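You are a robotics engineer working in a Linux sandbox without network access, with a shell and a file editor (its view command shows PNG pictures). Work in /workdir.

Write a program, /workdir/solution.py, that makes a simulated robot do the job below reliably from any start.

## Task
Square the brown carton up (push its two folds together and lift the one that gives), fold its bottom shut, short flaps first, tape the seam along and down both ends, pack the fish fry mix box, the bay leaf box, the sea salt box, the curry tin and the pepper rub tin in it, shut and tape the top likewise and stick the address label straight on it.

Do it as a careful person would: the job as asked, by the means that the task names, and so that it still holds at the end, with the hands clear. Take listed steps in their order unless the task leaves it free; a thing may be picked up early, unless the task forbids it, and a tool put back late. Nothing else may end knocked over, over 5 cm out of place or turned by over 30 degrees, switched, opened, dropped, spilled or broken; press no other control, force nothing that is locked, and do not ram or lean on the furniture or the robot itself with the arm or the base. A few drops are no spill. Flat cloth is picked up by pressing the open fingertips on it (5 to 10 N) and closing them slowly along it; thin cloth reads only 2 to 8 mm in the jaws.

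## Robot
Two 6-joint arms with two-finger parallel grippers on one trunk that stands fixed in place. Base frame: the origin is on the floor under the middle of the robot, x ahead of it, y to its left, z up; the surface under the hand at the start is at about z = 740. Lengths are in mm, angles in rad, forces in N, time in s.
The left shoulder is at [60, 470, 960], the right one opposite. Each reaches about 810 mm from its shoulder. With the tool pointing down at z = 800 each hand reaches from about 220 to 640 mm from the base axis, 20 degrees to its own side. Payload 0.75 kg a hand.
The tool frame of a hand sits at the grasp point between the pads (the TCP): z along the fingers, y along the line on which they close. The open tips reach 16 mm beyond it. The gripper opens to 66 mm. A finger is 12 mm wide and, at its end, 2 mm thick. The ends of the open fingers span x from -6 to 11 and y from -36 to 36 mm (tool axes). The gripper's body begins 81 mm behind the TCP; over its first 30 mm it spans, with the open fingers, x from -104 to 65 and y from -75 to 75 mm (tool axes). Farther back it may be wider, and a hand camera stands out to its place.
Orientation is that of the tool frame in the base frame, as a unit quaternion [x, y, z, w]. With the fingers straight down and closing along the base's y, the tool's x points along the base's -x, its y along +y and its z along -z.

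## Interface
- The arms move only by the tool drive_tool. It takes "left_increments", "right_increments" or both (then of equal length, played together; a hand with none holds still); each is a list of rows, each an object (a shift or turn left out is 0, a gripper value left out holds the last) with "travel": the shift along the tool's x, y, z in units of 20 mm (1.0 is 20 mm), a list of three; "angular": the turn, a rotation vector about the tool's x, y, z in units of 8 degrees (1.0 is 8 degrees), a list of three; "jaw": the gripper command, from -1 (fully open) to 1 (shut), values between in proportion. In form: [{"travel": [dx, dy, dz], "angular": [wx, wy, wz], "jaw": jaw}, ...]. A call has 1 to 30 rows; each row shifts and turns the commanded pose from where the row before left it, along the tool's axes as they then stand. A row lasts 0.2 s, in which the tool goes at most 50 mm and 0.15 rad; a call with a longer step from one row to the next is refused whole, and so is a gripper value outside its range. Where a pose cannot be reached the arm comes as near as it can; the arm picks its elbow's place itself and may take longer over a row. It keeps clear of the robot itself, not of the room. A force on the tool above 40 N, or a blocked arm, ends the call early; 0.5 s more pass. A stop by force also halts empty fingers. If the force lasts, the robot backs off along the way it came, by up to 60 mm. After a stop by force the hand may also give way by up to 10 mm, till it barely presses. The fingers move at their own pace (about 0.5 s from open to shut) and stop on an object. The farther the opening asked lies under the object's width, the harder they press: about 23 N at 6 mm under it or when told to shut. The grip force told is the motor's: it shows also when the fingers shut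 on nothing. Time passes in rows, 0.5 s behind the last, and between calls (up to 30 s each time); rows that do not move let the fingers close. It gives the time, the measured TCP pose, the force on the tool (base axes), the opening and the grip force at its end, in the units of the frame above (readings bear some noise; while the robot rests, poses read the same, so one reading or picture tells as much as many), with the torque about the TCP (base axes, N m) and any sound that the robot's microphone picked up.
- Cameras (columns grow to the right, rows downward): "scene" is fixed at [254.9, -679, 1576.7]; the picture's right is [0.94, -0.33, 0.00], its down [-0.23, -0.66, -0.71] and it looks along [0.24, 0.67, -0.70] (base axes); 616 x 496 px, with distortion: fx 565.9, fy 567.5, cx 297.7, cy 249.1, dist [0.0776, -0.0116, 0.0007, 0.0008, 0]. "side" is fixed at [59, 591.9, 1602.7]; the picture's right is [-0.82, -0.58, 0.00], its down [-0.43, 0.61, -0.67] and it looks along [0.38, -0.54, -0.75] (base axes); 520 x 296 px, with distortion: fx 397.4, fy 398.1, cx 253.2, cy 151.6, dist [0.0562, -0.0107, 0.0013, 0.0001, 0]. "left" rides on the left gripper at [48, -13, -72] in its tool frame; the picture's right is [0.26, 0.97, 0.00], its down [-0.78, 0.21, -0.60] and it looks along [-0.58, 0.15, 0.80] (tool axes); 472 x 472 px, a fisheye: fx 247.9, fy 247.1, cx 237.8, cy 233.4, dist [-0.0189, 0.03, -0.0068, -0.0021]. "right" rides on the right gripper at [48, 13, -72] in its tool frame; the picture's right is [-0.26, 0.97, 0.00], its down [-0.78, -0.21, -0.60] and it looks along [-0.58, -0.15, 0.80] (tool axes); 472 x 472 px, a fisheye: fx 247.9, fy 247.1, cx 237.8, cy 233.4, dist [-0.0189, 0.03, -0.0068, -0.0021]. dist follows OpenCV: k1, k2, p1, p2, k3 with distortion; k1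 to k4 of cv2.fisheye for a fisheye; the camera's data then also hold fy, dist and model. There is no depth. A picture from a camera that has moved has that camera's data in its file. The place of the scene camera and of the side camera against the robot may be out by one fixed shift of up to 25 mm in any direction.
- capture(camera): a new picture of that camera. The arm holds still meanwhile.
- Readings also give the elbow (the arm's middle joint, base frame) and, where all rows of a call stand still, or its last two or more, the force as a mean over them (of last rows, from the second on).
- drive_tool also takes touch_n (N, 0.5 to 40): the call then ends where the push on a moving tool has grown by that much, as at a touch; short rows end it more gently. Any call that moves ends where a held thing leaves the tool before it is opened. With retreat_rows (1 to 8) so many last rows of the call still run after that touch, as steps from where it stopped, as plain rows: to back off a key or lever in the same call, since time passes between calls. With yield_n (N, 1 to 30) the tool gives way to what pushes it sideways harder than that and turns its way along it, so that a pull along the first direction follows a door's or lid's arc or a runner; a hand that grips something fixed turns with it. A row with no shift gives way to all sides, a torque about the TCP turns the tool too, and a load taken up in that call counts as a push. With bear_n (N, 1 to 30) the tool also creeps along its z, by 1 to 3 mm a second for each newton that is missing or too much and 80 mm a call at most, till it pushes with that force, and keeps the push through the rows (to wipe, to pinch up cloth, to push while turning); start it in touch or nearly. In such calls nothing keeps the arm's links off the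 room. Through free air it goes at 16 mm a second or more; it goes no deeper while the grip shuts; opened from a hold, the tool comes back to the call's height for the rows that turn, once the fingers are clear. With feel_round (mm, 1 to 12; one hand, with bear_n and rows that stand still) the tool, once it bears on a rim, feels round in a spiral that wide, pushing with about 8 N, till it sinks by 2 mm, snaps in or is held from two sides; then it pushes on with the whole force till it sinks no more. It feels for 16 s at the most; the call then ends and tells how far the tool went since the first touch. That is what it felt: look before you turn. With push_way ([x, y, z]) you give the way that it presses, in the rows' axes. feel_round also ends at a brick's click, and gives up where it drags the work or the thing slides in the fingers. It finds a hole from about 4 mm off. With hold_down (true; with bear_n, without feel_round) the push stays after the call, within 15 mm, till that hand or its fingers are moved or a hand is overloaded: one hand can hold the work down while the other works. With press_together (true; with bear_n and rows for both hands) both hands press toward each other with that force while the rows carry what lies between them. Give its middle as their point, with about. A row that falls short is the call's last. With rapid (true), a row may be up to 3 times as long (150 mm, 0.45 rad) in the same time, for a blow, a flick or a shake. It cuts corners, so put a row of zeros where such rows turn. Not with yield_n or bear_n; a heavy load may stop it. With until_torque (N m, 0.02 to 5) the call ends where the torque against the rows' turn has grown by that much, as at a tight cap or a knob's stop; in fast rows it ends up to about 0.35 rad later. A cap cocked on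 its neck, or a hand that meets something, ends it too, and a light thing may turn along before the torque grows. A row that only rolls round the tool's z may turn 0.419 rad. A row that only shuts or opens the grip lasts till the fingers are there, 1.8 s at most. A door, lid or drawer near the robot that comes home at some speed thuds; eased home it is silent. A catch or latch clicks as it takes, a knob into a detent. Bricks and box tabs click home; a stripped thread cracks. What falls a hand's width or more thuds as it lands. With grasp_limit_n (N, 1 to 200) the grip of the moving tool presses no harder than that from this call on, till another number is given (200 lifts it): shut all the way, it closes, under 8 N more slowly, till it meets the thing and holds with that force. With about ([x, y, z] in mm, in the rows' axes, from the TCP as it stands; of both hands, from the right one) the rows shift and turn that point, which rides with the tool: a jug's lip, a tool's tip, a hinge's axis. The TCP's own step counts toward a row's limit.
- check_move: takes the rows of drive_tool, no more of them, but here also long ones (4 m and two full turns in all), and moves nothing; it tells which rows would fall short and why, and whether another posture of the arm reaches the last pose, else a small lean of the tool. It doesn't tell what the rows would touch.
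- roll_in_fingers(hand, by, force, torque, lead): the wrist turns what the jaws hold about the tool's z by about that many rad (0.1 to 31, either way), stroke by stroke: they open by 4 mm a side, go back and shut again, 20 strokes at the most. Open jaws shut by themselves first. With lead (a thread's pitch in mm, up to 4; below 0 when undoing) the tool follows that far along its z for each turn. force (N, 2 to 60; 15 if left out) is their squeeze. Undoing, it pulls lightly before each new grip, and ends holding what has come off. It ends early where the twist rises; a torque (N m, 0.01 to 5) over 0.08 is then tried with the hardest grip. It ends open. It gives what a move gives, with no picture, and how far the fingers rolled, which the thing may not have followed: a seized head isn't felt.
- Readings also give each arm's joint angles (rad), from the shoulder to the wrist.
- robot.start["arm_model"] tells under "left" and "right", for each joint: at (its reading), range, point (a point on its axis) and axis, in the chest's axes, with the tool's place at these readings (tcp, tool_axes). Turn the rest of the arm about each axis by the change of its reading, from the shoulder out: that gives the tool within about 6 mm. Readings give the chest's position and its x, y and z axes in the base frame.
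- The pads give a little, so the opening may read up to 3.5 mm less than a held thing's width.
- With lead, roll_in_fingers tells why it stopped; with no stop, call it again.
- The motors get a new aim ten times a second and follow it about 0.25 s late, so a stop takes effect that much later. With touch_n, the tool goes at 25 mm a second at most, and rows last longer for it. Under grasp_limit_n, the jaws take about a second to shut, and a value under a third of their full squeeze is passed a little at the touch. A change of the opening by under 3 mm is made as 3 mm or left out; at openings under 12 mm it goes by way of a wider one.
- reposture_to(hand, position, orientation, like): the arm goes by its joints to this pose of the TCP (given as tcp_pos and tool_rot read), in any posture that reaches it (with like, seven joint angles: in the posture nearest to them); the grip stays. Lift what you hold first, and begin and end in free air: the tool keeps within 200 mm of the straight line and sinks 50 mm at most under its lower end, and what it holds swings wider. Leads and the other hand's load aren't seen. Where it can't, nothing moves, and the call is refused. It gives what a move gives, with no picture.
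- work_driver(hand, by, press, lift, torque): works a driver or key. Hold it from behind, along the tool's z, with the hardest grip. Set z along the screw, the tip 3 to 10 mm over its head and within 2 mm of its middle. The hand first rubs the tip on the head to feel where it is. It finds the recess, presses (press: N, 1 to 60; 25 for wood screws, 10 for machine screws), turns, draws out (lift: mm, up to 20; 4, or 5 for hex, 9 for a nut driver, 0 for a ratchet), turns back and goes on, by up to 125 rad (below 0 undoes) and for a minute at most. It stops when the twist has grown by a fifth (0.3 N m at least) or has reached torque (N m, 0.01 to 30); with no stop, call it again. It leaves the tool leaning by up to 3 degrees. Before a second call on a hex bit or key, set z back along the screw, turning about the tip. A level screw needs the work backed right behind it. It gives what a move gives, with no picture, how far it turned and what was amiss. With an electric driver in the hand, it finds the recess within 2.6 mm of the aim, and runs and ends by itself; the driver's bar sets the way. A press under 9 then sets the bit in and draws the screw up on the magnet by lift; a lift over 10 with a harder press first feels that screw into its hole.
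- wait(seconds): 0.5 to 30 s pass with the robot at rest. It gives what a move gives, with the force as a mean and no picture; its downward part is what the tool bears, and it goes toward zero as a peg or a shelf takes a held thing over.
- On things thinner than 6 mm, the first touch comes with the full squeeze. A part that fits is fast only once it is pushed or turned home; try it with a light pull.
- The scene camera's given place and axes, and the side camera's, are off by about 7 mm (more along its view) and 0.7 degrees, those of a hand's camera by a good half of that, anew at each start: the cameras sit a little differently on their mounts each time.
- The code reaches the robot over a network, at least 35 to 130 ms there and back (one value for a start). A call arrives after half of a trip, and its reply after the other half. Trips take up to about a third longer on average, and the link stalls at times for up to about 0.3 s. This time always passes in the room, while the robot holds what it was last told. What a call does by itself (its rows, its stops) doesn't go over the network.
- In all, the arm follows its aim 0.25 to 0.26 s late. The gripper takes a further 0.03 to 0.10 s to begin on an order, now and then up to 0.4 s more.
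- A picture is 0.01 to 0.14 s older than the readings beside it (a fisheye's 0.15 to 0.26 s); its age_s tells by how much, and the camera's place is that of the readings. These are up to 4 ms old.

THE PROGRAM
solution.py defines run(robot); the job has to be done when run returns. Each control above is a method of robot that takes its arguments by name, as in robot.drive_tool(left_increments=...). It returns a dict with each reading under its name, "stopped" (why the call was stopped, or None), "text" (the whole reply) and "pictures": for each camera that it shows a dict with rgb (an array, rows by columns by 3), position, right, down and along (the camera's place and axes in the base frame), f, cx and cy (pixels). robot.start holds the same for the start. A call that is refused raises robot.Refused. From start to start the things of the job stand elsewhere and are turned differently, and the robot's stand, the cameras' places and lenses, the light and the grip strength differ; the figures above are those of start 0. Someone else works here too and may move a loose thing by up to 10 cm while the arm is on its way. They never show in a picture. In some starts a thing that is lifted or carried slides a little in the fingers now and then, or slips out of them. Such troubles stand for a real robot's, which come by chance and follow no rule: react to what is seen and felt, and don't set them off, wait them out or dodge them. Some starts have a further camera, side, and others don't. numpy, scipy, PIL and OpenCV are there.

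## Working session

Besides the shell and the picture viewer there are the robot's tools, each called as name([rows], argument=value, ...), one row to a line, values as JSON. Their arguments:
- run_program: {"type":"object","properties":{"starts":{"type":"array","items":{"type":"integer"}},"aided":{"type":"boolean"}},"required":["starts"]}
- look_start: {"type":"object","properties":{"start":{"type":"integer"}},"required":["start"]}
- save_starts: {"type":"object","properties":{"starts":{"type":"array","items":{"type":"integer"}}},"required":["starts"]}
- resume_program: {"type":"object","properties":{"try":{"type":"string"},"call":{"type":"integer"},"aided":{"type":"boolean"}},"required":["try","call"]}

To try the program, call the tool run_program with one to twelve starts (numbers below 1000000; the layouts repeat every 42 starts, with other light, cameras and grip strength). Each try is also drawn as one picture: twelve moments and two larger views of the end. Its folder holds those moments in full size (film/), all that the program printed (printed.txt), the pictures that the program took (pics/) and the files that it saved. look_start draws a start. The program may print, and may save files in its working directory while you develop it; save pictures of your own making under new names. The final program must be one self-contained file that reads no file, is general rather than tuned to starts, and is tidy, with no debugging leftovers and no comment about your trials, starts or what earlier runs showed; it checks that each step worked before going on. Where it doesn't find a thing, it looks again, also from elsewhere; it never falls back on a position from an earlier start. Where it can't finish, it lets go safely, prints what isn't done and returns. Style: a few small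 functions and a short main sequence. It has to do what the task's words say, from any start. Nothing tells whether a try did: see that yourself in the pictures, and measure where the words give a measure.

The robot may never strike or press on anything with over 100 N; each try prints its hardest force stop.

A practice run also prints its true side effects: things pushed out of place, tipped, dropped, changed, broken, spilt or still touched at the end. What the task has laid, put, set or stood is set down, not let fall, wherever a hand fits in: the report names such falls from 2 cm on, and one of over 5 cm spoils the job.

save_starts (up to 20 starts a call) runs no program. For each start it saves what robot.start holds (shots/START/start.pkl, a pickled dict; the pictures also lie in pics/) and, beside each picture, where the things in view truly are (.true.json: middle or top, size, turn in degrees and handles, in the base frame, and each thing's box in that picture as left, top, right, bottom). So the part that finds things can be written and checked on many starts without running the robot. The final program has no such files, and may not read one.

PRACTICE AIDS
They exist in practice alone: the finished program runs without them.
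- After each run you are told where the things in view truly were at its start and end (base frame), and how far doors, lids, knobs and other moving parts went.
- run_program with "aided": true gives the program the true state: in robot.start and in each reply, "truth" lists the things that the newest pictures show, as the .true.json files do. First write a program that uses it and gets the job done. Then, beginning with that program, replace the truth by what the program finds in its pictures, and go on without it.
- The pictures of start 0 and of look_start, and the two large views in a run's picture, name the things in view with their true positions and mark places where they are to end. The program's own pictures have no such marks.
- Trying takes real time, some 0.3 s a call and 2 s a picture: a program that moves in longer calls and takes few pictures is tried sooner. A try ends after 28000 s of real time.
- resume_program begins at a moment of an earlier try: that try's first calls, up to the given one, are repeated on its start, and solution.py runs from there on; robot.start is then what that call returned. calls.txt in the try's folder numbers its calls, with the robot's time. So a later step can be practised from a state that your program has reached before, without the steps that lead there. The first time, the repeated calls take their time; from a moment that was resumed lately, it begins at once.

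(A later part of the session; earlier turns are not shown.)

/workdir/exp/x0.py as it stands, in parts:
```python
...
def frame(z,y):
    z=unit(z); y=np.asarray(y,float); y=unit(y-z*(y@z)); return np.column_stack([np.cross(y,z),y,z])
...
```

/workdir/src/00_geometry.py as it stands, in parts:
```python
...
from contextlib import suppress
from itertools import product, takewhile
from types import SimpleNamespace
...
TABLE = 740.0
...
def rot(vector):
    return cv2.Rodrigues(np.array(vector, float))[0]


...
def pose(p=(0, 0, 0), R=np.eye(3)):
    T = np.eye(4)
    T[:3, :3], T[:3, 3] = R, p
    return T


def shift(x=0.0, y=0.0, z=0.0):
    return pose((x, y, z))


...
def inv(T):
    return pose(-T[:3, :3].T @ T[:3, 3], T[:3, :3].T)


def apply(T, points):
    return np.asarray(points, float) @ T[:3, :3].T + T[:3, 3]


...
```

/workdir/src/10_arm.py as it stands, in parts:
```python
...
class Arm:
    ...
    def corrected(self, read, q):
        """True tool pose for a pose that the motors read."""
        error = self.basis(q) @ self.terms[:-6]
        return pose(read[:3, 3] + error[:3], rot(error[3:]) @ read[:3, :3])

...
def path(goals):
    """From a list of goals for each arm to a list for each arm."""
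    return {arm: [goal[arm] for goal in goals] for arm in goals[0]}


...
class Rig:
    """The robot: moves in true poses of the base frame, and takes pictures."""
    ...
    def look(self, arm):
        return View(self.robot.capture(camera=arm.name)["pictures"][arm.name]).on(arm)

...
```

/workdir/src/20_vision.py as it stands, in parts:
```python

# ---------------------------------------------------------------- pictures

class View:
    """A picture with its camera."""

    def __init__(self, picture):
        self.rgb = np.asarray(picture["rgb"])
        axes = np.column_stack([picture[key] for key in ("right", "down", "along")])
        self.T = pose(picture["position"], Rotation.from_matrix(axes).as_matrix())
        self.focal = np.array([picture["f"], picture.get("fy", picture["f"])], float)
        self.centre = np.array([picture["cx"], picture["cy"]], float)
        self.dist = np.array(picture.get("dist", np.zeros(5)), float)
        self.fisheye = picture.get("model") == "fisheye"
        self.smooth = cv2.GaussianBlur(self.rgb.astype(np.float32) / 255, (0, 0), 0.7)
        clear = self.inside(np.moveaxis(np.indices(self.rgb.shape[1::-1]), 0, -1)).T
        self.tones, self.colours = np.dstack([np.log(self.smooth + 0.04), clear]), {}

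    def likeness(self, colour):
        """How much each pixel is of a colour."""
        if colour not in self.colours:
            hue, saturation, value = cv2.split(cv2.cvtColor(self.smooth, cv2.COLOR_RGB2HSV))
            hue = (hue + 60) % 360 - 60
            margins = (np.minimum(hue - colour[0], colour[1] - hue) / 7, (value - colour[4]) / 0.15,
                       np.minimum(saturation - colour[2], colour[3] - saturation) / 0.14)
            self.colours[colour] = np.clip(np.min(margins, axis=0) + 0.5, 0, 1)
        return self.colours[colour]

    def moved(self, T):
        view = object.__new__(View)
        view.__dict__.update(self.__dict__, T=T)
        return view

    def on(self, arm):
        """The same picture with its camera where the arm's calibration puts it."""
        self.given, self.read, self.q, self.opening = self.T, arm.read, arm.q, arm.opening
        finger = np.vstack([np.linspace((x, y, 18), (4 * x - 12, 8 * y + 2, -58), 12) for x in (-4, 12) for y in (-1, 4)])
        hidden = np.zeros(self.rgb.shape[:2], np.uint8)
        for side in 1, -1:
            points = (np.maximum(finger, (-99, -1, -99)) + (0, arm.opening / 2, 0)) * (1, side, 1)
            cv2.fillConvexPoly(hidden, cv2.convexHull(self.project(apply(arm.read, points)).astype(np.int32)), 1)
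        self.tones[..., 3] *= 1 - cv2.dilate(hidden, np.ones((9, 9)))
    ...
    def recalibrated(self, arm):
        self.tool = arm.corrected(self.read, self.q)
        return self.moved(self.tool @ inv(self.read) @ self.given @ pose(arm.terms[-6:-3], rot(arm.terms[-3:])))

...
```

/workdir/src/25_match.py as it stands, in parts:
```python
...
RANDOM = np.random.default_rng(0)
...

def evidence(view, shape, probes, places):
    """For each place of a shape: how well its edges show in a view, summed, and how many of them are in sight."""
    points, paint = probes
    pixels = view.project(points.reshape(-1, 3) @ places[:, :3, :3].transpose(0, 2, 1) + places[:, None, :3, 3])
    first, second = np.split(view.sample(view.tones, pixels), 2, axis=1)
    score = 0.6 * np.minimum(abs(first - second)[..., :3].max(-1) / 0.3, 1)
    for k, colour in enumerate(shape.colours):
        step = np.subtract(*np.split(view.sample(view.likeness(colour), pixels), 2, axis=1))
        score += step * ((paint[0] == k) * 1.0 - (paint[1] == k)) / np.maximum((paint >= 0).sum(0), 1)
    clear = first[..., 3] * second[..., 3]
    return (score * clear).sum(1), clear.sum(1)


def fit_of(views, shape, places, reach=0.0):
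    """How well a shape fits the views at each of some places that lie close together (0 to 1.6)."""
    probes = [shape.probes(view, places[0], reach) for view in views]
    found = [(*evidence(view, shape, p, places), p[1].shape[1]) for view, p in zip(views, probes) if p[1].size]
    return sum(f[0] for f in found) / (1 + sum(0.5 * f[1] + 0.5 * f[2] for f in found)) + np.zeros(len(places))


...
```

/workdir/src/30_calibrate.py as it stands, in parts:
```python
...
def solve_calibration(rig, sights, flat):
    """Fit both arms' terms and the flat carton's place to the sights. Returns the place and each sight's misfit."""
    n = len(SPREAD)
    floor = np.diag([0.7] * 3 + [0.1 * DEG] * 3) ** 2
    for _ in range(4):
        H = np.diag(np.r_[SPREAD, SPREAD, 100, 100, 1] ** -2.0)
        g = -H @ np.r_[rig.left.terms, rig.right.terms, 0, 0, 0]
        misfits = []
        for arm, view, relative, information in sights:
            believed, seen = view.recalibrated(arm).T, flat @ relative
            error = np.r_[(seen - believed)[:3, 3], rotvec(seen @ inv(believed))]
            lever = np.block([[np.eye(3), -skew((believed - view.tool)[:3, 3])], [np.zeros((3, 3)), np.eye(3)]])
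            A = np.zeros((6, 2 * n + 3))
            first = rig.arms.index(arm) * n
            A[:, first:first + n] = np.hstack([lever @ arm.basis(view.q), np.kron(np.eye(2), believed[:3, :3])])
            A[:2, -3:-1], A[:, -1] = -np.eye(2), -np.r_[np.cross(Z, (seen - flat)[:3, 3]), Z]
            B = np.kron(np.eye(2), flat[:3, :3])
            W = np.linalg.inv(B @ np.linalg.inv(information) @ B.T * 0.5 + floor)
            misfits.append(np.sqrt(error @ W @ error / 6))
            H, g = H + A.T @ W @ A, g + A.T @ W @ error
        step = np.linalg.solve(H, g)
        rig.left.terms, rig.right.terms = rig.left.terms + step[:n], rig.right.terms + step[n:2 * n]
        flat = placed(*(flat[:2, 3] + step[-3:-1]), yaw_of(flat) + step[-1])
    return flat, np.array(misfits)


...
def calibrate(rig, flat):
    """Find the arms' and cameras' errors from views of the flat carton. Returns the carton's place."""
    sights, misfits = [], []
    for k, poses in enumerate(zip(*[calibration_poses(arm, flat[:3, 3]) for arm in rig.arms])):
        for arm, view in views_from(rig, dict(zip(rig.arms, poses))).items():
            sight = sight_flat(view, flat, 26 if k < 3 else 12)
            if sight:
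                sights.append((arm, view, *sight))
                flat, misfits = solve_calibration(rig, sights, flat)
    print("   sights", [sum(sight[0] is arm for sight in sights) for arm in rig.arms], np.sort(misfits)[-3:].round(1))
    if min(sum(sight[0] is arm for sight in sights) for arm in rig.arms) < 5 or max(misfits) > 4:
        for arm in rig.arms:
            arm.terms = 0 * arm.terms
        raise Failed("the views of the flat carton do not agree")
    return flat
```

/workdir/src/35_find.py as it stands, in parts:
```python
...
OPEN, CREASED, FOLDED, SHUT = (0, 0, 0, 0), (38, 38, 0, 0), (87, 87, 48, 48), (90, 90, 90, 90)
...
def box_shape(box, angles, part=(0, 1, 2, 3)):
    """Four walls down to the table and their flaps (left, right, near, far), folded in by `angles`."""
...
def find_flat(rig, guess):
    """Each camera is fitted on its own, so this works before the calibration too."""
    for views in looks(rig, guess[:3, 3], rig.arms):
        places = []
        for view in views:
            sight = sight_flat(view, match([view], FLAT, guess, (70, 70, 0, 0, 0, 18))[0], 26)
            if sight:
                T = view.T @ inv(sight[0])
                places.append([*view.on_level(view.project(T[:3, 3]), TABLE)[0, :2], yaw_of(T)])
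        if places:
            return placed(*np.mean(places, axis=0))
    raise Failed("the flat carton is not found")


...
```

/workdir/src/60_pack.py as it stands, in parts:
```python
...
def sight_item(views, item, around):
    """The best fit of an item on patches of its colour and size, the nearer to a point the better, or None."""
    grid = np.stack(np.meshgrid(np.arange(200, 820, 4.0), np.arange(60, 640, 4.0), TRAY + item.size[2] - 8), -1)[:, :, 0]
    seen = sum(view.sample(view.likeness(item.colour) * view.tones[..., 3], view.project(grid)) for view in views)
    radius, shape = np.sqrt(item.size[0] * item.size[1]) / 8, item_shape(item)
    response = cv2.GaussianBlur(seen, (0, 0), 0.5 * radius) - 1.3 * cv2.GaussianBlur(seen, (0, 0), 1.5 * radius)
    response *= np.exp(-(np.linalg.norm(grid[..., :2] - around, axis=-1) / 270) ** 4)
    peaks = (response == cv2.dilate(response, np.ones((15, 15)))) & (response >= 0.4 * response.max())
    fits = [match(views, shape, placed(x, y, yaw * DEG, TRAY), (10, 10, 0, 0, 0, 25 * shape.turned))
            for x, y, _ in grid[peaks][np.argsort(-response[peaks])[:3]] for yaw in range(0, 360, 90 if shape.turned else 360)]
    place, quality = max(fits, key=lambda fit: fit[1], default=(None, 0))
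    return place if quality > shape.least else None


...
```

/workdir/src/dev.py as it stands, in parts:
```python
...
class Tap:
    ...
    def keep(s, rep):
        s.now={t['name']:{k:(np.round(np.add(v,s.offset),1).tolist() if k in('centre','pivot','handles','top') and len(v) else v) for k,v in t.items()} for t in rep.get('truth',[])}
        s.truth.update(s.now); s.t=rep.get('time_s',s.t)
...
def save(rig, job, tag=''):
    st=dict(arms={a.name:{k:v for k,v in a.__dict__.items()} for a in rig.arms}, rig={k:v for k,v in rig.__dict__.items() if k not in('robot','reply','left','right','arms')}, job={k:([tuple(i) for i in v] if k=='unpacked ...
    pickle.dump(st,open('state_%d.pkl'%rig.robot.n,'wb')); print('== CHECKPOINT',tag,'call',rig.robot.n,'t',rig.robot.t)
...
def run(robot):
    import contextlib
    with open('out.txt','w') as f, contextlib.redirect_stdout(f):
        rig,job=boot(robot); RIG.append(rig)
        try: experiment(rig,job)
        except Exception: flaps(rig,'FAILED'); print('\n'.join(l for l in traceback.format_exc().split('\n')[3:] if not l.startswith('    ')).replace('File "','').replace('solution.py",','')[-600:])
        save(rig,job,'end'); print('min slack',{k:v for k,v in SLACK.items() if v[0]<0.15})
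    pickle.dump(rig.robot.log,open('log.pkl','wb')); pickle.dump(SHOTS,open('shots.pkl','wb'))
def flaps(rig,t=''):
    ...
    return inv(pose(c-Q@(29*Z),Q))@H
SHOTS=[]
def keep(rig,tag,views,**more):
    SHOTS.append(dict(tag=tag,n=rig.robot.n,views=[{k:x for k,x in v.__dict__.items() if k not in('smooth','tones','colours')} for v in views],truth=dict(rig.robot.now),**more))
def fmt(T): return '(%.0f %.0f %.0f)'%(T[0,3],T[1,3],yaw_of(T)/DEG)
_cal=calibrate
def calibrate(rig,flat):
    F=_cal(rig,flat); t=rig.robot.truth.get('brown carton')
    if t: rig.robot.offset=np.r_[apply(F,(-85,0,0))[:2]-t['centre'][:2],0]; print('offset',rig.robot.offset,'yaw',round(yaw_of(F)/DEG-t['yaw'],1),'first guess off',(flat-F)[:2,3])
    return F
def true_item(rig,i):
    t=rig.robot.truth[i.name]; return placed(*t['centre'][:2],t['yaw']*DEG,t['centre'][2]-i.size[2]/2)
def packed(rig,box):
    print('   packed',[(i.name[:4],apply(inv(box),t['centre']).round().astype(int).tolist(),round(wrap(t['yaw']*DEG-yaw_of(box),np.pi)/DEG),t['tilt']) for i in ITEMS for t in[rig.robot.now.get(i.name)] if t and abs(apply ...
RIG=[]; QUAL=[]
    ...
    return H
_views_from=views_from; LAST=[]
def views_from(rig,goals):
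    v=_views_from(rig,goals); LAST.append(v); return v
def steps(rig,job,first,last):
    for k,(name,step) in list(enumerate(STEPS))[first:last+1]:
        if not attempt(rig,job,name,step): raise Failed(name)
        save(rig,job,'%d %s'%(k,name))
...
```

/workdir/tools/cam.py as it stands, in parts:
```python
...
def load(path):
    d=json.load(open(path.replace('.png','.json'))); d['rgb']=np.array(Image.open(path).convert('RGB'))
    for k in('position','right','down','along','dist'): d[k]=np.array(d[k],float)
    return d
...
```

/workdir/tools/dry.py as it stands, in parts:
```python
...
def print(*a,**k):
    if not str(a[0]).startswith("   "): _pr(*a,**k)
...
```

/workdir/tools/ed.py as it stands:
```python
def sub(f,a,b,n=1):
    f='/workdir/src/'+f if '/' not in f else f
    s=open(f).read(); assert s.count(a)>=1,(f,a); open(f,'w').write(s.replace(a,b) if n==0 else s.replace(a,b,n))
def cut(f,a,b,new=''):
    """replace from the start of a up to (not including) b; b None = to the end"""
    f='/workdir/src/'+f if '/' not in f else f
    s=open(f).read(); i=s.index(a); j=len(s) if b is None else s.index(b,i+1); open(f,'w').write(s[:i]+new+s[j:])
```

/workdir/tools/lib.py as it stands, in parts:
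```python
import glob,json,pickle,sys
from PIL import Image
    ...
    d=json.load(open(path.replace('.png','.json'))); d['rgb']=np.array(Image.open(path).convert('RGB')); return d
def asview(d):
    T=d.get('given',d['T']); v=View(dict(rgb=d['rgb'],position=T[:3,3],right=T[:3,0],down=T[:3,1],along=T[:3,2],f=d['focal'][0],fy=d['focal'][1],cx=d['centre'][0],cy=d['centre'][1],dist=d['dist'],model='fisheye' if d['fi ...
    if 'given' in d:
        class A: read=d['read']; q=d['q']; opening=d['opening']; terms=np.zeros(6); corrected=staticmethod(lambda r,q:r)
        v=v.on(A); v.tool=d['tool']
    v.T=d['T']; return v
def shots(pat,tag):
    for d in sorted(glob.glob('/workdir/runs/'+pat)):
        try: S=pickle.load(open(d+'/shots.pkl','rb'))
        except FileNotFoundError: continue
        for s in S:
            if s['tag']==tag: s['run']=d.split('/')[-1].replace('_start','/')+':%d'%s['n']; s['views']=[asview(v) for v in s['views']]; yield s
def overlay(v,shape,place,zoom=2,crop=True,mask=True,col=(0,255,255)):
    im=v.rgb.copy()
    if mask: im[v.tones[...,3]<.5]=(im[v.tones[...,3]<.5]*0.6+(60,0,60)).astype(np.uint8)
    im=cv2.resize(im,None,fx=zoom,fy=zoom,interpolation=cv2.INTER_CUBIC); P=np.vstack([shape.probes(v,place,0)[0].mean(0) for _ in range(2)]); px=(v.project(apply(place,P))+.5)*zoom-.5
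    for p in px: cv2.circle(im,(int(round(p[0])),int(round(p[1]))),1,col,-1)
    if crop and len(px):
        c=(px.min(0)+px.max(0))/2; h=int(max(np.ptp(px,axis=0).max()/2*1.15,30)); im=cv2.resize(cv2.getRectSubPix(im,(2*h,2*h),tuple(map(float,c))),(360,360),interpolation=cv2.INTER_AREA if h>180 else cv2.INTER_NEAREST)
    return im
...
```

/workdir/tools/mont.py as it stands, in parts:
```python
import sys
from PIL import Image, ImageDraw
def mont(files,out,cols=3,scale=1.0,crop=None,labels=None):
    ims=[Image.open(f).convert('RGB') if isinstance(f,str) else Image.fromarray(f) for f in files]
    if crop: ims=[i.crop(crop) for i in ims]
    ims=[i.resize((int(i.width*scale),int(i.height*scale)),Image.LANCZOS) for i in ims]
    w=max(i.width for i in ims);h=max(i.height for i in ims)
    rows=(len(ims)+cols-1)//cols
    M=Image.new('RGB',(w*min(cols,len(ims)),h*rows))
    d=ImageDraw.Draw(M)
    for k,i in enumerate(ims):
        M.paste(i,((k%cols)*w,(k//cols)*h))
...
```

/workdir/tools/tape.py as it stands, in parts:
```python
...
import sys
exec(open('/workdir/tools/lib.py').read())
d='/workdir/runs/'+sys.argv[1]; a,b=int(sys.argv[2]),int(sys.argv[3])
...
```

```bash
cd /workdir && cp src/20_vision.py /tmp/20_old.py && cp src/25_match.py /tmp/25_old.py && cat > /tmp/e.py <<'EOF'
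exec(open('/workdir/tools/ed.py').read())
open('/workdir/src/20_vision.py','w').write('''
# ---------------------------------------------------------------- pictures

class View:
    """A picture of a hand's fisheye camera, which is placed by the arm's calibration."""

    def __init__(self, picture, arm):
        self.rgb, self.read, self.q = np.asarray(picture["rgb"]), arm.read, arm.q
        axes = np.column_stack([picture[key] for key in ("right", "down", "along")])
        self.given = self.T = pose(picture["position"], Rotation.from_matrix(axes).as_matrix())
        self.focal = np.float32([picture["f"], picture["fy"]])
        self.centre, self.dist = np.float32([picture["cx"], picture["cy"]]), np.float32(picture["dist"][:4])
        clear = self.inside(np.moveaxis(np.indices(self.rgb.shape[1::-1]), 0, -1)).T & ~self.fingers(arm.opening)
        self.tones, self.colours = np.dstack([np.log(self.smooth() + 0.04), clear]), {}
        self.recalibrate(arm)

    def smooth(self):
        return cv2.GaussianBlur(self.rgb.astype(np.float32) / 255, (0, 0), 0.7)

    def fingers(self, opening):
        """The pixels that the hand's own fingers hide."""
        finger = np.vstack([np.linspace((x, y, 18), (4 * x - 12, 8 * y + 2, -58), 12) for x in (-4, 12) for y in (-1, 4)])
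        hidden = np.zeros(self.rgb.shape[:2], np.uint8)
        for side in 1, -1:
            points = (np.maximum(finger, (-99, -1, -99)) + (0, opening / 2, 0)) * (1, side, 1)
            cv2.fillConvexPoly(hidden, cv2.convexHull(self.project(apply(self.read, points)).astype(np.int32)), 1)
        return cv2.dilate(hidden, np.ones((9, 9))) > 0

    def likeness(self, colour):
        """How much each pixel is of a colour."""
        if colour not in self.colours:
            hue, saturation, value = cv2.split(cv2.cvtColor(self.smooth(), cv2.COLOR_RGB2HSV))
            hue = (hue + 60) % 360 - 60
            margins = (np.minimum(hue - colour[0], colour[1] - hue) / 7, (value - colour[4]) / 0.15,
                       np.minimum(saturation - colour[2], colour[3] - saturation) / 0.14)
            self.colours[colour] = np.clip(np.min(margins, axis=0) + 0.5, 0, 1)
        return self.colours[colour]

    def recalibrate(self, arm):
        self.tool = arm.corrected(self.read, self.q)
        self.T = self.tool @ inv(self.read) @ self.given @ pose(arm.terms[-6:-3], rot(arm.terms[-3:]))

    def moved(self, T):
        view = copy(self)
        view.T = T
        return view

    def pixels(self, x, y, z):
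        """Columns and rows of points in the camera's frame."""
        r = np.sqrt(x * x + y * y) + 1e-6
        t = np.arctan2(r, z)
        k, t2 = self.dist, np.minimum(t, 1.2) ** 2
        scale = np.minimum(t, 1.5) * (1 + t2 * (k[0] + t2 * (k[1] + t2 * (k[2] + t2 * k[3])))) / r
        return x * scale * self.focal[0] + self.centre[0], y * scale * self.focal[1] + self.centre[1]

    def project(self, points):
        return np.stack(self.pixels(*np.moveaxis(apply(inv(self.T), points), -1, 0)), -1)

    def inside(self, pixels):
        ok = ((pixels >= 3) & (pixels < np.array(self.rgb.shape[1::-1]) - 3)).all(-1)
        return ok & (np.linalg.norm(pixels - self.centre, axis=-1) < 252)

    def on_level(self, point, z):
        """Where the line of sight through a point meets a level."""
        ray = point - self.T[:3, 3]
        return point + ray * (z - point[2]) / ray[2]


def sample(image, pixels):
    """Values of an image at pixels given in an array of two or three dimensions."""
    grid = np.asarray(pixels, np.float32).reshape(len(pixels), -1, 2)
    return cv2.remap(image, grid, None, cv2.INTER_LINEAR).reshape(pixels.shape[:-1] + image.shape[2:])
''')
sub('00_geometry.py','from itertools','from copy import copy\nfrom itertools')
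sub('10_arm.py','["pictures"][arm.name]).on(arm)','["pictures"][arm.name], arm)')
cut('25_match.py','def evidence','def fit_of','''def evidence(view, shape, probes, places):
    """For each place of a shape: how well its edges show in a view, summed, and how many of them are in sight."""
    def sides(image):
        return [cv2.remap(image, *grid, cv2.INTER_LINEAR) for grid in grids]

    points, paint = probes
    cameras = np.float32(inv(view.T) @ places)[:, :3].transpose(1, 0, 2)
    grids = [view.pixels(*(cameras @ np.float32(np.c_[side, np.ones(len(side))].T))) for side in points]
    first, second = sides(view.tones)
    red, green, blue, _ = cv2.split(cv2.absdiff(first, second))
    score = np.minimum(2 * np.maximum(np.maximum(red, green), blue), 0.6)
    for k, colour in enumerate(shape.colours):
        sign = ((paint[0] == k) * 1.0 - (paint[1] == k)) / np.maximum((paint >= 0).sum(0), 1)
        score += np.subtract(*sides(view.likeness(colour))) * np.float32(sign)
    clear = first[..., 3] * second[..., 3]
    return (score * clear).sum(1), clear.sum(1)


''')
for f in '30_calibrate.py','60_pack.py': sub(f,'view.sample(','sample(',0)
sub('30_calibrate.py','''            believed, seen = view.recalibrated(arm).T, flat @ relative''','''            view.recalibrate(arm)
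            believed, seen = view.T, flat @ relative''')
sub('30_calibrate.py','''                sights.append((arm, view, *sight))''','''                view.tones = None
                sights.append((arm, view, *sight))''')
sub('35_find.py','view.on_level(view.project(T[:3, 3]), TABLE)[0, :2]','view.on_level(T[:3, 3], TABLE)[:2]')
# harness
cut('dev.py','_views_from=views_from','def steps')
sub('dev.py',"open('out.txt','w') as f","open('out.txt','w',1) as f")
sub('dev.py',"; pickle.dump(SHOTS,open('shots.pkl','wb'))","")
sub('dev.py',"save(rig,job,'end');","save(rig,job,'end'); import resource; print('   rss',resource.getrusage(0).ru_maxrss//1000,'cpu',round(time.process_time()));")
cut('dev.py','SHOTS=[]','def fmt','''def keep(rig,tag,views,**more):
    with open('shots.pkls','ab') as f: pickle.dump(dict(tag=tag,n=rig.robot.n,views=[{k:x for k,x in v.__dict__.items() if k not in('tones','colours')} for v in views],truth=dict(rig.robot.now),**more),f)
_look0=Rig.look
def _l(s,arm):
    v=_look0(s,arm); v.opening=arm.opening; return v
Rig.look=_l
_sight=sight_item
def sight_item(views,item,around):
    QUAL.clear(); T=_sight(views,item,around); rig=RIG[0]; t=rig.robot.truth.get(item.name); keep(rig,'sight',views,item=tuple(item),around=around,found=T,true=t)
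    if t and (T is None or np.linalg.norm(T[:2,3]-t['centre'][:2])>15): print('! sight',rig.robot.n,item.name,T is not None and fmt(T),t['centre'],QUAL)
    return T
''')
f='/workdir/tools/lib.py'
cut(f,'def asview','def overlay','''def asview(d):
    T=d.get('given',d['T'])
    class A: read=d['read']; q=d['q']; opening=d['opening']; terms=np.zeros(6); corrected=staticmethod(lambda r,q:r)
    v=View(dict(rgb=d['rgb'],position=T[:3,3],right=T[:3,0],down=T[:3,1],along=T[:3,2],f=d['focal'][0],fy=d['focal'][1],cx=d['centre'][0],cy=d['centre'][1],dist=d['dist']),A)
    v.tool=d['tool']; v.T=d['T']; return v
def records(d):
    if os.path.exists(d+'/shots.pkl'): yield from pickle.load(open(d+'/shots.pkl','rb'))
    elif os.path.exists(d+'/shots.pkls'):
        with open(d+'/shots.pkls','rb') as f:
            while True:
                try: yield pickle.load(f)
                except (EOFError,pickle.UnpicklingError): return
def shots(pat,tag,ok=lambda s:True):
    for d in sorted(glob.glob('/workdir/runs/'+pat)):
        for s in records(d):
            if s['tag']==tag and ok(s): s=dict(s); s['run']=d.split('/')[-1].replace('_start','/')+':%d'%s['n']; s['views']=[asview(v) for v in s['views']]; yield s
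''')
sub(f,'import glob,json','import os; os.environ["OMP_NUM_THREADS"]=os.environ["OPENBLAS_NUM_THREADS"]="1"\nimport glob,json')
EOF
python3 /tmp/e.py; grep -n "\.sample\|rays\|recalibrated\|\.smooth" src/*.py; python3 /tmp/prof.py 2>&1 | cut -c1-170 | grep -v '^$' | tail -16
```

```text
src/20_vision.py:14:        self.tones, self.colours = np.dstack([np.log(self.smooth() + 0.04), clear]), {}
src/20_vision.py:32:            hue, saturation, value = cv2.split(cv2.cvtColor(self.smooth(), cv2.COLOR_RGB2HSV))
src/25_match.py:49:        rays = points - eye
src/25_match.py:50:        along = ((self.centre - eye) * self.normal).sum(1) / (rays @ self.normal.T + 1e-9)
src/25_match.py:51:        at = eye + along[..., None] * rays[:, None] - self.centre
src/40_square.py:17:    for arm, z, lean, tilt in zip(rig.arms, *np.broadcast_arrays(heights, leans, tilts, (0, 0))[:3]):
views 0.04880635
211.436
         20214 function calls in 0.926 seconds
   Ordered by: internal time
   List reduced from 170 to 9 due to restriction <9>
   ncalls  tottime  percall  cumtime  percall filename:lineno(function)
      176    0.372    0.002    0.372    0.002 {remap}
       88    0.165    0.002    0.165    0.002 /workdir/src/20_vision.py:48(pixels)
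       44    0.092    0.002    0.761    0.017 /workdir/src/25_match.py:72(evidence)
       46    0.066    0.001    0.066    0.001 {split}
     1432    0.063    0.000    0.063    0.000 {method 'reduce' of 'numpy.ufunc' objects}
      132    0.038    0.000    0.101    0.001 /workdir/src/25_match.py:47(hit)
       44    0.035    0.001    0.035    0.001 {absdiff}
       44    0.013    0.000    0.129    0.003 /workdir/src/25_match.py:56(probes)
      396    0.009    0.000    0.043    0.000 /workdir/src/25_match.py:52(<genexpr>)
211.436
```

```bash
cd /workdir && cat > /tmp/fl.py <<'EOF'
exec(open('/workdir/tools/lib.py').read())
A=np.array([0,15,30,48,65,90])
rows={}
for s in shots('09[58]*','box',lambda s:s['found'] is not None):
    box=s['found']; up='bottom' if box[2,3]>830 else 'top'; ang={}
    for w in('front','back'):
        t=s['truth'].get('brown carton %s %s flap'%(w,up))
        if t: ang[2 if apply(inv(box),t['pivot'])[1]>0 else 3]=t['now']
    if len(ang)<2: continue
    mean=np.mean(list(ang.values())); st=OPEN if mean<15 else FOLDED if mean<75 else SHUT
    if st is OPEN and len(rows.get((0,2,2),[]))>10: continue
    places=np.array([box@shift(*o) for o in RANDOM.normal(0,3,(60,3))])
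    for k in 2,3:
        f=[fit_of(s['views'],box_shape(box,[a if j==k else st[j] for j in range(4)],[4+k]),places,2).max() for a in A]
        rows.setdefault((st[2],k,len(s['views'])),[]).append(f+[ang[k]])
for key,v in sorted(rows.items()):
    v=np.array(v); print(key,len(v),'mean',v[:,:6].mean(0),'sd',v[:,:6].std(0),'argmax',np.bincount(v[:,:6].argmax(1),minlength=6))
pickle.dump(rows,open('/tmp/rows.pkl','wb'))
EOF
python3 /tmp/fl.py
```

```text
(0, 2, 1) 3 mean [0.42 0.18 0.19 0.15 0.18 0.13] sd [0.03 0.02 0.01 0.01 0.01 0.01] argmax [3 0 0 0 0 0]
(0, 2, 2) 11 mean [0.42 0.25 0.22 0.18 0.2  0.21] sd [0.07 0.06 0.05 0.05 0.04 0.02] argmax [11  0  0  0  0  0]
(0, 3, 1) 3 mean [1.03 0.26 0.12 0.17 0.15 0.21] sd [0.04 0.08 0.01 0.02 0.01 0.01] argmax [3 0 0 0 0 0]
(0, 3, 2) 11 mean [0.85 0.24 0.17 0.18 0.18 0.2 ] sd [0.11 0.08 0.04 0.03 0.04 0.02] argmax [11  0  0  0  0  0]
(48, 2, 1) 3 mean [1.03 0.58 0.63 0.64 0.87 0.86] sd [0.3  0.11 0.1  0.11 0.16 0.07] argmax [2 0 0 0 0 1]
(48, 2, 2) 33 mean [0.31 0.3  0.34 0.55 0.49 0.49] sd [0.15 0.08 0.08 0.08 0.05 0.11] argmax [ 4  0  0 19  4  6]
(48, 3, 1) 3 mean [0.23 0.23 0.94 1.01 0.72 0.96] sd [0.04 0.04 0.18 0.04 0.04 0.06] argmax [0 0 1 1 0 1]
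(48, 3, 2) 33 mean [0.33 0.31 0.39 0.8  0.58 0.78] sd [0.11 0.05 0.11 0.14 0.07 0.21] argmax [ 2  0  0 16  1 14]
(90, 2, 1) 16 mean [0.3  0.27 0.26 0.38 0.42 0.66] sd [0.05 0.04 0.03 0.06 0.06 0.09] argmax [ 0  0  0  0  0 16]
(90, 2, 2) 25 mean [0.25 0.28 0.3  0.43 0.47 0.79] sd [0.03 0.04 0.06 0.04 0.05 0.06] argmax [ 0  0  0  0  0 25]
(90, 3, 1) 16 mean [0.31 0.29 0.28 0.3  0.56 0.77] sd [0.07 0.07 0.09 0.1  0.11 0.13] argmax [ 0  0  0  0  0 16]
(90, 3, 2) 25 mean [0.4  0.32 0.33 0.32 0.47 0.68] sd [0.13 0.07 0.07 0.06 0.08 0.11] argmax [ 0  0  0  0  0 25]
```

```bash
cd /workdir && python3 -c "
import pickle,numpy as np
np.set_printoptions(precision=2,suppress=True,linewidth=200)
R=pickle.load(open('/tmp/rows.pkl','rb'))
for k,v in sorted(R.items()):
    v=np.array(v)
    for nm,r in (('48/90',v[:,3]/v[:,5]),('15/48',v[:,1]/v[:,3]),('0/48',v[:,0]/v[:,3])):
        if (nm=='48/90' and k[0]>0) or (nm!='48/90' and k[0]<90): print(k,nm,np.percentile(r,[0,10,50,90,100]))
"; cat > /tmp/v.py <<'EOF'
exec(open('/workdir/tools/lib.py').read())
ims=[]
for s in shots('098_start74','still box'):
    if len(ims)>=16: break
    for v in s['views'][:2]:
        fl=OPEN
        ims.append(cv2.resize(overlay(v,box_shape(s['guess'],fl),s['guess'],1,False),(300,300)))
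ims=ims[:16]
Image.fromarray(np.vstack([np.hstack(ims[i:i+4]) for i in range(0,16,4)])).save('/tmp/a.png')
EOF
python3 /tmp/v.py
```

```text
(0, 2, 1) 15/48 [1.01 1.03 1.13 1.33 1.38]
(0, 2, 1) 0/48 [2.59 2.6  2.61 2.92 2.99]
(0, 2, 2) 15/48 [0.94 1.04 1.55 1.67 1.75]
(0, 2, 2) 0/48 [1.15 1.58 2.42 3.43 3.81]
(0, 3, 1) 15/48 [1.06 1.16 1.58 1.74 1.77]
(0, 3, 1) 0/48 [4.96 5.28 6.58 6.74 6.77]
(0, 3, 2) 15/48 [0.82 0.93 1.28 1.4  2.35]
(0, 3, 2) 0/48 [2.69 3.57 4.77 6.12 6.68]
(48, 2, 1) 48/90 [0.65 0.67 0.73 0.8  0.82]
(48, 2, 1) 15/48 [0.86 0.86 0.89 0.98 1.  ]
(48, 2, 1) 0/48 [1.22 1.3  1.62 1.88 1.95]
(48, 2, 2) 48/90 [0.86 0.98 1.12 1.36 1.54]
(48, 2, 2) 15/48 [0.25 0.42 0.54 0.69 0.83]
(48, 2, 2) 0/48 [0.24 0.31 0.44 1.04 1.31]
(48, 3, 1) 48/90 [1.   1.01 1.05 1.09 1.1 ]
(48, 3, 1) 15/48 [0.18 0.19 0.24 0.25 0.26]
(48, 3, 1) 0/48 [0.18 0.19 0.24 0.26 0.26]
(48, 3, 2) 48/90 [0.87 0.9  1.01 1.31 1.37]
(48, 3, 2) 15/48 [0.27 0.27 0.34 0.62 0.7 ]
(48, 3, 2) 0/48 [0.22 0.27 0.32 0.79 1.13]
(90, 2, 1) 48/90 [0.5  0.52 0.57 0.66 0.67]
(90, 2, 2) 48/90 [0.46 0.5  0.55 0.59 0.63]
(90, 3, 1) 48/90 [0.25 0.29 0.35 0.61 0.65]
(90, 3, 2) 48/90 [0.34 0.38 0.47 0.54 0.74]
```

View /tmp/a.png

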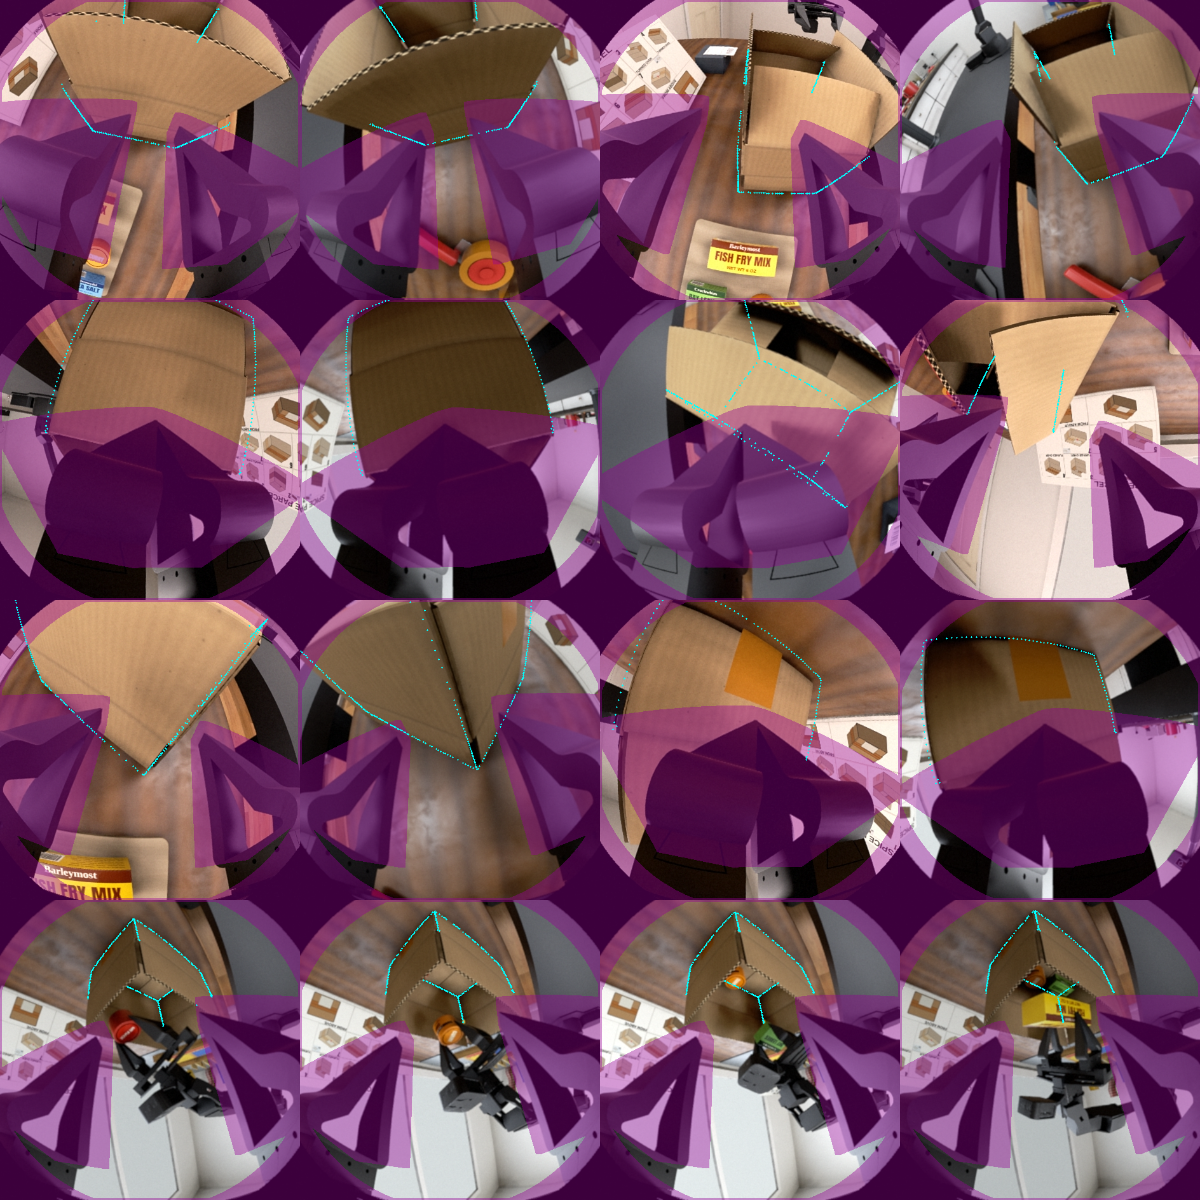

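```bash
cd /workdir && cat tools/moved.py | head -20; python3 tools/moved.py 098 2>&1 | cut -c1-200 | tail -30; sed -n '/CHECKPOINT 13/,/CHECKPOINT 14/p' runs/098_start145/out.txt | cut -c1-200
```

```text
import pickle,sys,glob,numpy as np
for d in sorted(sum((glob.glob('/workdir/runs/%s*'%a) for a in sys.argv[1:]),[])):
    try: L=pickle.load(open(d+'/log.pkl','rb'))
    except Exception: continue
    last={}
    for n,name,r in L:
        if 'left_tcp_pos' not in r: continue
        for t in r.get('truth',[]):
            k=t['name']
            if k.startswith('brown carton ') or 'centre' not in t: continue
            c=np.array(t['centre']); h=[round(np.linalg.norm(np.array(r[a+'_tcp_pos'])-c)) for a in('left','right')]
            if k in last:
                c0,h0,n0,t0=last[k]
                if np.linalg.norm(c-c0)>14 and abs(c[2]-c0[2])<1.5 and c[2]<880 and abs(t.get('tilt',0)-t0.get('tilt',0))<2 and abs(t['yaw']-t0['yaw'])<25 and min(h0)>60 and (k!='brown carton' or c[2]<745 and min(h0)>170 or min(h0+h)>200) and np.linalg.norm(c[:2]-(390,-60))>140*(k.endswith(('box','tin'))) and (k!='red tape gun' or min(h0)>75): print(d[14:],n0,n,k,(c-c0).round(),t['yaw']-t0['yaw'],h0,h)
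            last[k]=c,h,n,t
098_start145 643 644 brown carton [-6. 25.  0.] 0.0 [346, 436] [340, 312]
== CHECKPOINT 13 taping the top call 567 t 1213.3
571 box (404 -88 139)->(404 -88 139) q[0.76, 0.78, 0.79] err [ 2 -2 -1] C [458.8, -20.0, 792.0] -40.0 90 BBF=90 BTF=90 FTF=90 LBF=90 LTF=90 LW=90 RTF=90
574 address label (596 -248 -88)->(640 -312 -95) q[0.96, 0.98, 0.99] err [-4 -1 -1]
577 address label (640 -312 -95)->(640 -310 -95) q[1.22, 1.23, 1.22] err [-4  1 -1]
580 address label (640 -310 -95)->(638 -309 -95) q[1.12, 1.07, 1.14] err [-6  2 -1]
  [584] STOPPED stopped in row 5 (right hand): the held thing left the tool; the commanded 
Trouble in sticking the label on: stopped in row 5 (right hand): the held thing left the tool; the commanded pose is now the measured one
584 ! in stick_label>peel_label C [458.8, -20.0, 792.0] -40.0 90 BBF=90 BTF=90 FTF=90 LTF=90 RTF=90
593 box (404 -88 139)->(403 -85 139) q[0.75, 0.76, 0.78] err [ 1  1 -1] C [458.8, -20.0, 792.0] -40.0 90 BBF=90 BTF=90 FTF=90 LBF=90 LTF=90 LW=90 RTF=90
596 address label (596 -248 -88)->(644 -310 -93) q[0.19, 1.02, 1.03] err [-4 -1  0]
599 address label (644 -310 -93)->(644 -308 -93) q[1.24, 1.23, 1.26] err [-4  1  0]
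602 address label (644 -308 -93)->(643 -308 -93) q[1.03, 1.08, 0.99] err [-5  1  0]
610 box (403 -85 139)->(404 -90 140) q[0.89, 0.85, 0.88] err [ 1 -4  0] C [458.8, -20.0, 792.0] -40.0 90 BBF=90 BTF=90 FBF=90 FTF=90 LTF=90 LW=90 RTF=90
624 address label (375 -118 49)->False q[0.21, 0.28, 0.38]
627 address label (375 -118 49)->False q[0.21, 0.29, 0.25]
631 address label (375 -118 49)->(592 -272 73) q[0.2, 0.25, 0.78] err [-45  43 -13]
== CHECKPOINT 14 sticking the label on call 631 t 1345.4
```

```bash
cd /workdir && cat tools/item.py; python3 tools/item.py 098_start145 574 622 "address label" right 2>&1 | cut -c1-170
```

```text
import pickle,sys,numpy as np
d=sys.argv[1]; a,b=int(sys.argv[2]),int(sys.argv[3]); key=sys.argv[4]; h=sys.argv[5] if len(sys.argv)>5 else 'left'
from scipy.spatial.transform import Rotation as R
for n,name,r in pickle.load(open(f'/workdir/runs/{d}/log.pkl','rb')):
    if a<=n<=b and name=='drive_tool':
        c=[t for t in r.get('truth',[]) if key in t['name']]; c=c[0] if c else {}
        f=lambda k:' '.join('%.0f'%v for v in np.atleast_1d(r[h+k])); M=R.from_quat(r[h+'_tool_rot']).as_matrix()
        print(n,f('_tcp_pos'),'F',f('_contact_force'),'o %.1f'%r[h+'_opening'],'g',f('_grip_force'),'ytilt %.0f'%np.degrees(np.arcsin(M[2,1])),'|',c.get('centre',''),c.get('yaw',''),c.get('tilt',''),r.get('heard') or '',(r.get('stopped') or '')[:50])
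575 517 -288 909 F 2 1 4 o 65.8 g 0 ytilt -47 | [651.0, -309.0, 815.0] -94.0 0  
578 548 -288 826 F -7 -3 3 o 35.9 g 0 ytilt -46 | [651.0, -309.0, 815.0] -94.0 0  
579 554 -290 826 F -8 -4 3 o 35.9 g 0 ytilt -47 | [651.0, -309.0, 815.0] -94.0 0  
581 580 -288 824 F -8 -4 2 o 35.9 g 0 ytilt -47 | [651.0, -309.0, 815.0] -94.0 0  
582 584 -291 825 F -7 -3 3 o 35.9 g 0 ytilt -47 | [651.0, -309.0, 815.0] -94.0 0  
583 583 -289 824 F -8 -2 4 o 1.5 g 21 ytilt -47 | [655.0, -308.0, 816.0] -95.0 1  
584 560 -289 835 F 0 1 1 o 0.0 g 17 ytilt -46 | [655.0, -307.0, 815.0] -93.0 0  stopped in row 5 (right hand): the held thing left
586 560 -289 834 F 0 0 1 o 0.0 g 16 ytilt -46 | [655.0, -307.0, 815.0] -93.0 0  
587 560 -289 834 F -0 0 1 o 0.0 g 16 ytilt -46 | [655.0, -307.0, 815.0] -93.0 0  
588 560 -289 834 F 0 1 1 o 0.0 g 17 ytilt -46 | [655.0, -307.0, 815.0] -93.0 0  
589 532 -282 1058 F 1 0 -5 o 0.0 g 16 ytilt -46 | [655.0, -307.0, 815.0] -93.0 0  
590 338 -261 1054 F 5 5 2 o 65.8 g 0 ytilt -4 | [655.0, -307.0, 815.0] -93.0 0  
594 529 -425 1001 F -9 3 -3 o 65.8 g 0 ytilt -4 | [655.0, -307.0, 815.0] -93.0 0  
597 521 -294 912 F 1 -0 5 o 65.8 g 0 ytilt -48 | [655.0, -307.0, 815.0] -93.0 0  
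600 553 -292 828 F -6 -3 4 o 35.6 g 0 ytilt -47 | [655.0, -307.0, 815.0] -93.0 0  
601 556 -291 826 F -7 -4 3 o 35.6 g 0 ytilt -47 | [655.0, -307.0, 815.0] -93.0 0  
603 585 -291 826 F -9 -4 2 o 35.6 g 0 ytilt -47 | [655.0, -307.0, 815.0] -93.0 0  
604 587 -292 825 F -7 -4 4 o 35.6 g 0 ytilt -47 | [655.0, -307.0, 815.0] -93.0 0  
605 587 -291 825 F -10 -2 5 o 0.0 g 19 ytilt -47 | [657.0, -308.0, 817.0] -93.0 0  
606 460 -286 880 F 7 4 -4 o 0.0 g 16 ytilt -47 | [644.0, -313.0, 815.0] -94.0 0  
607 456 -287 1017 F 1 -0 -5 o 0.0 g 17 ytilt -47 | [644.0, -313.0, 815.0] -94.0 0  
608 407 -155 989 F -7 -1 -0 o 0.0 g 17 ytilt -41 | [644.0, -313.0, 815.0] -94.0 0  
609 403 -142 985 F -6 -2 1 o 0.0 g 17 ytilt -60 | [644.0, -313.0, 815.0] -94.0 0  
611 405 -141 942 F 2 1 3 o 0.0 g 16 ytilt -60 | [644.0, -313.0, 815.0] -94.0 0  
612 405 -143 938 F 2 1 2 o 0.0 g 16 ytilt -61 | [644.0, -313.0, 815.0] -94.0 0  
613 418 -155 866 F -9 -2 3 o 0.0 g 16 ytilt -61 | [644.0, -313.0, 815.0] -94.0 0  
614 419 -157 868 F -6 -1 -1 o 20.0 g 0 ytilt -61 | [644.0, -313.0, 815.0] -94.0 0  
615 463 -196 912 F -1 1 -4 o 20.0 g 0 ytilt -62 | [644.0, -313.0, 815.0] -94.0 0  
616 353 -96 949 F 8 6 -1 o 0.0 g 17 ytilt 3 | [644.0, -313.0, 815.0] -94.0 0  
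617 350 -100 877 F 2 -0 -4 o 0.0 g 16 ytilt 3 | [644.0, -313.0, 815.0] -94.0 0  
618 379 -125 876 F -0 0 -5 o 0.0 g 16 ytilt 3 | [644.0, -313.0, 815.0] -94.0 0  
619 409 -151 876 F 1 1 -5 o 0.0 g 16 ytilt 3 | [644.0, -313.0, 815.0] -94.0 0  
620 408 -150 976 F 0 -0 -6 o 0.0 g 16 ytilt 3 | [644.0, -313.0, 815.0] -94.0 0  
621 309 -291 1032 F 5 3 3 o 65.8 g 0 ytilt -4 | [644.0, -313.0, 815.0] -94.0 0  
```

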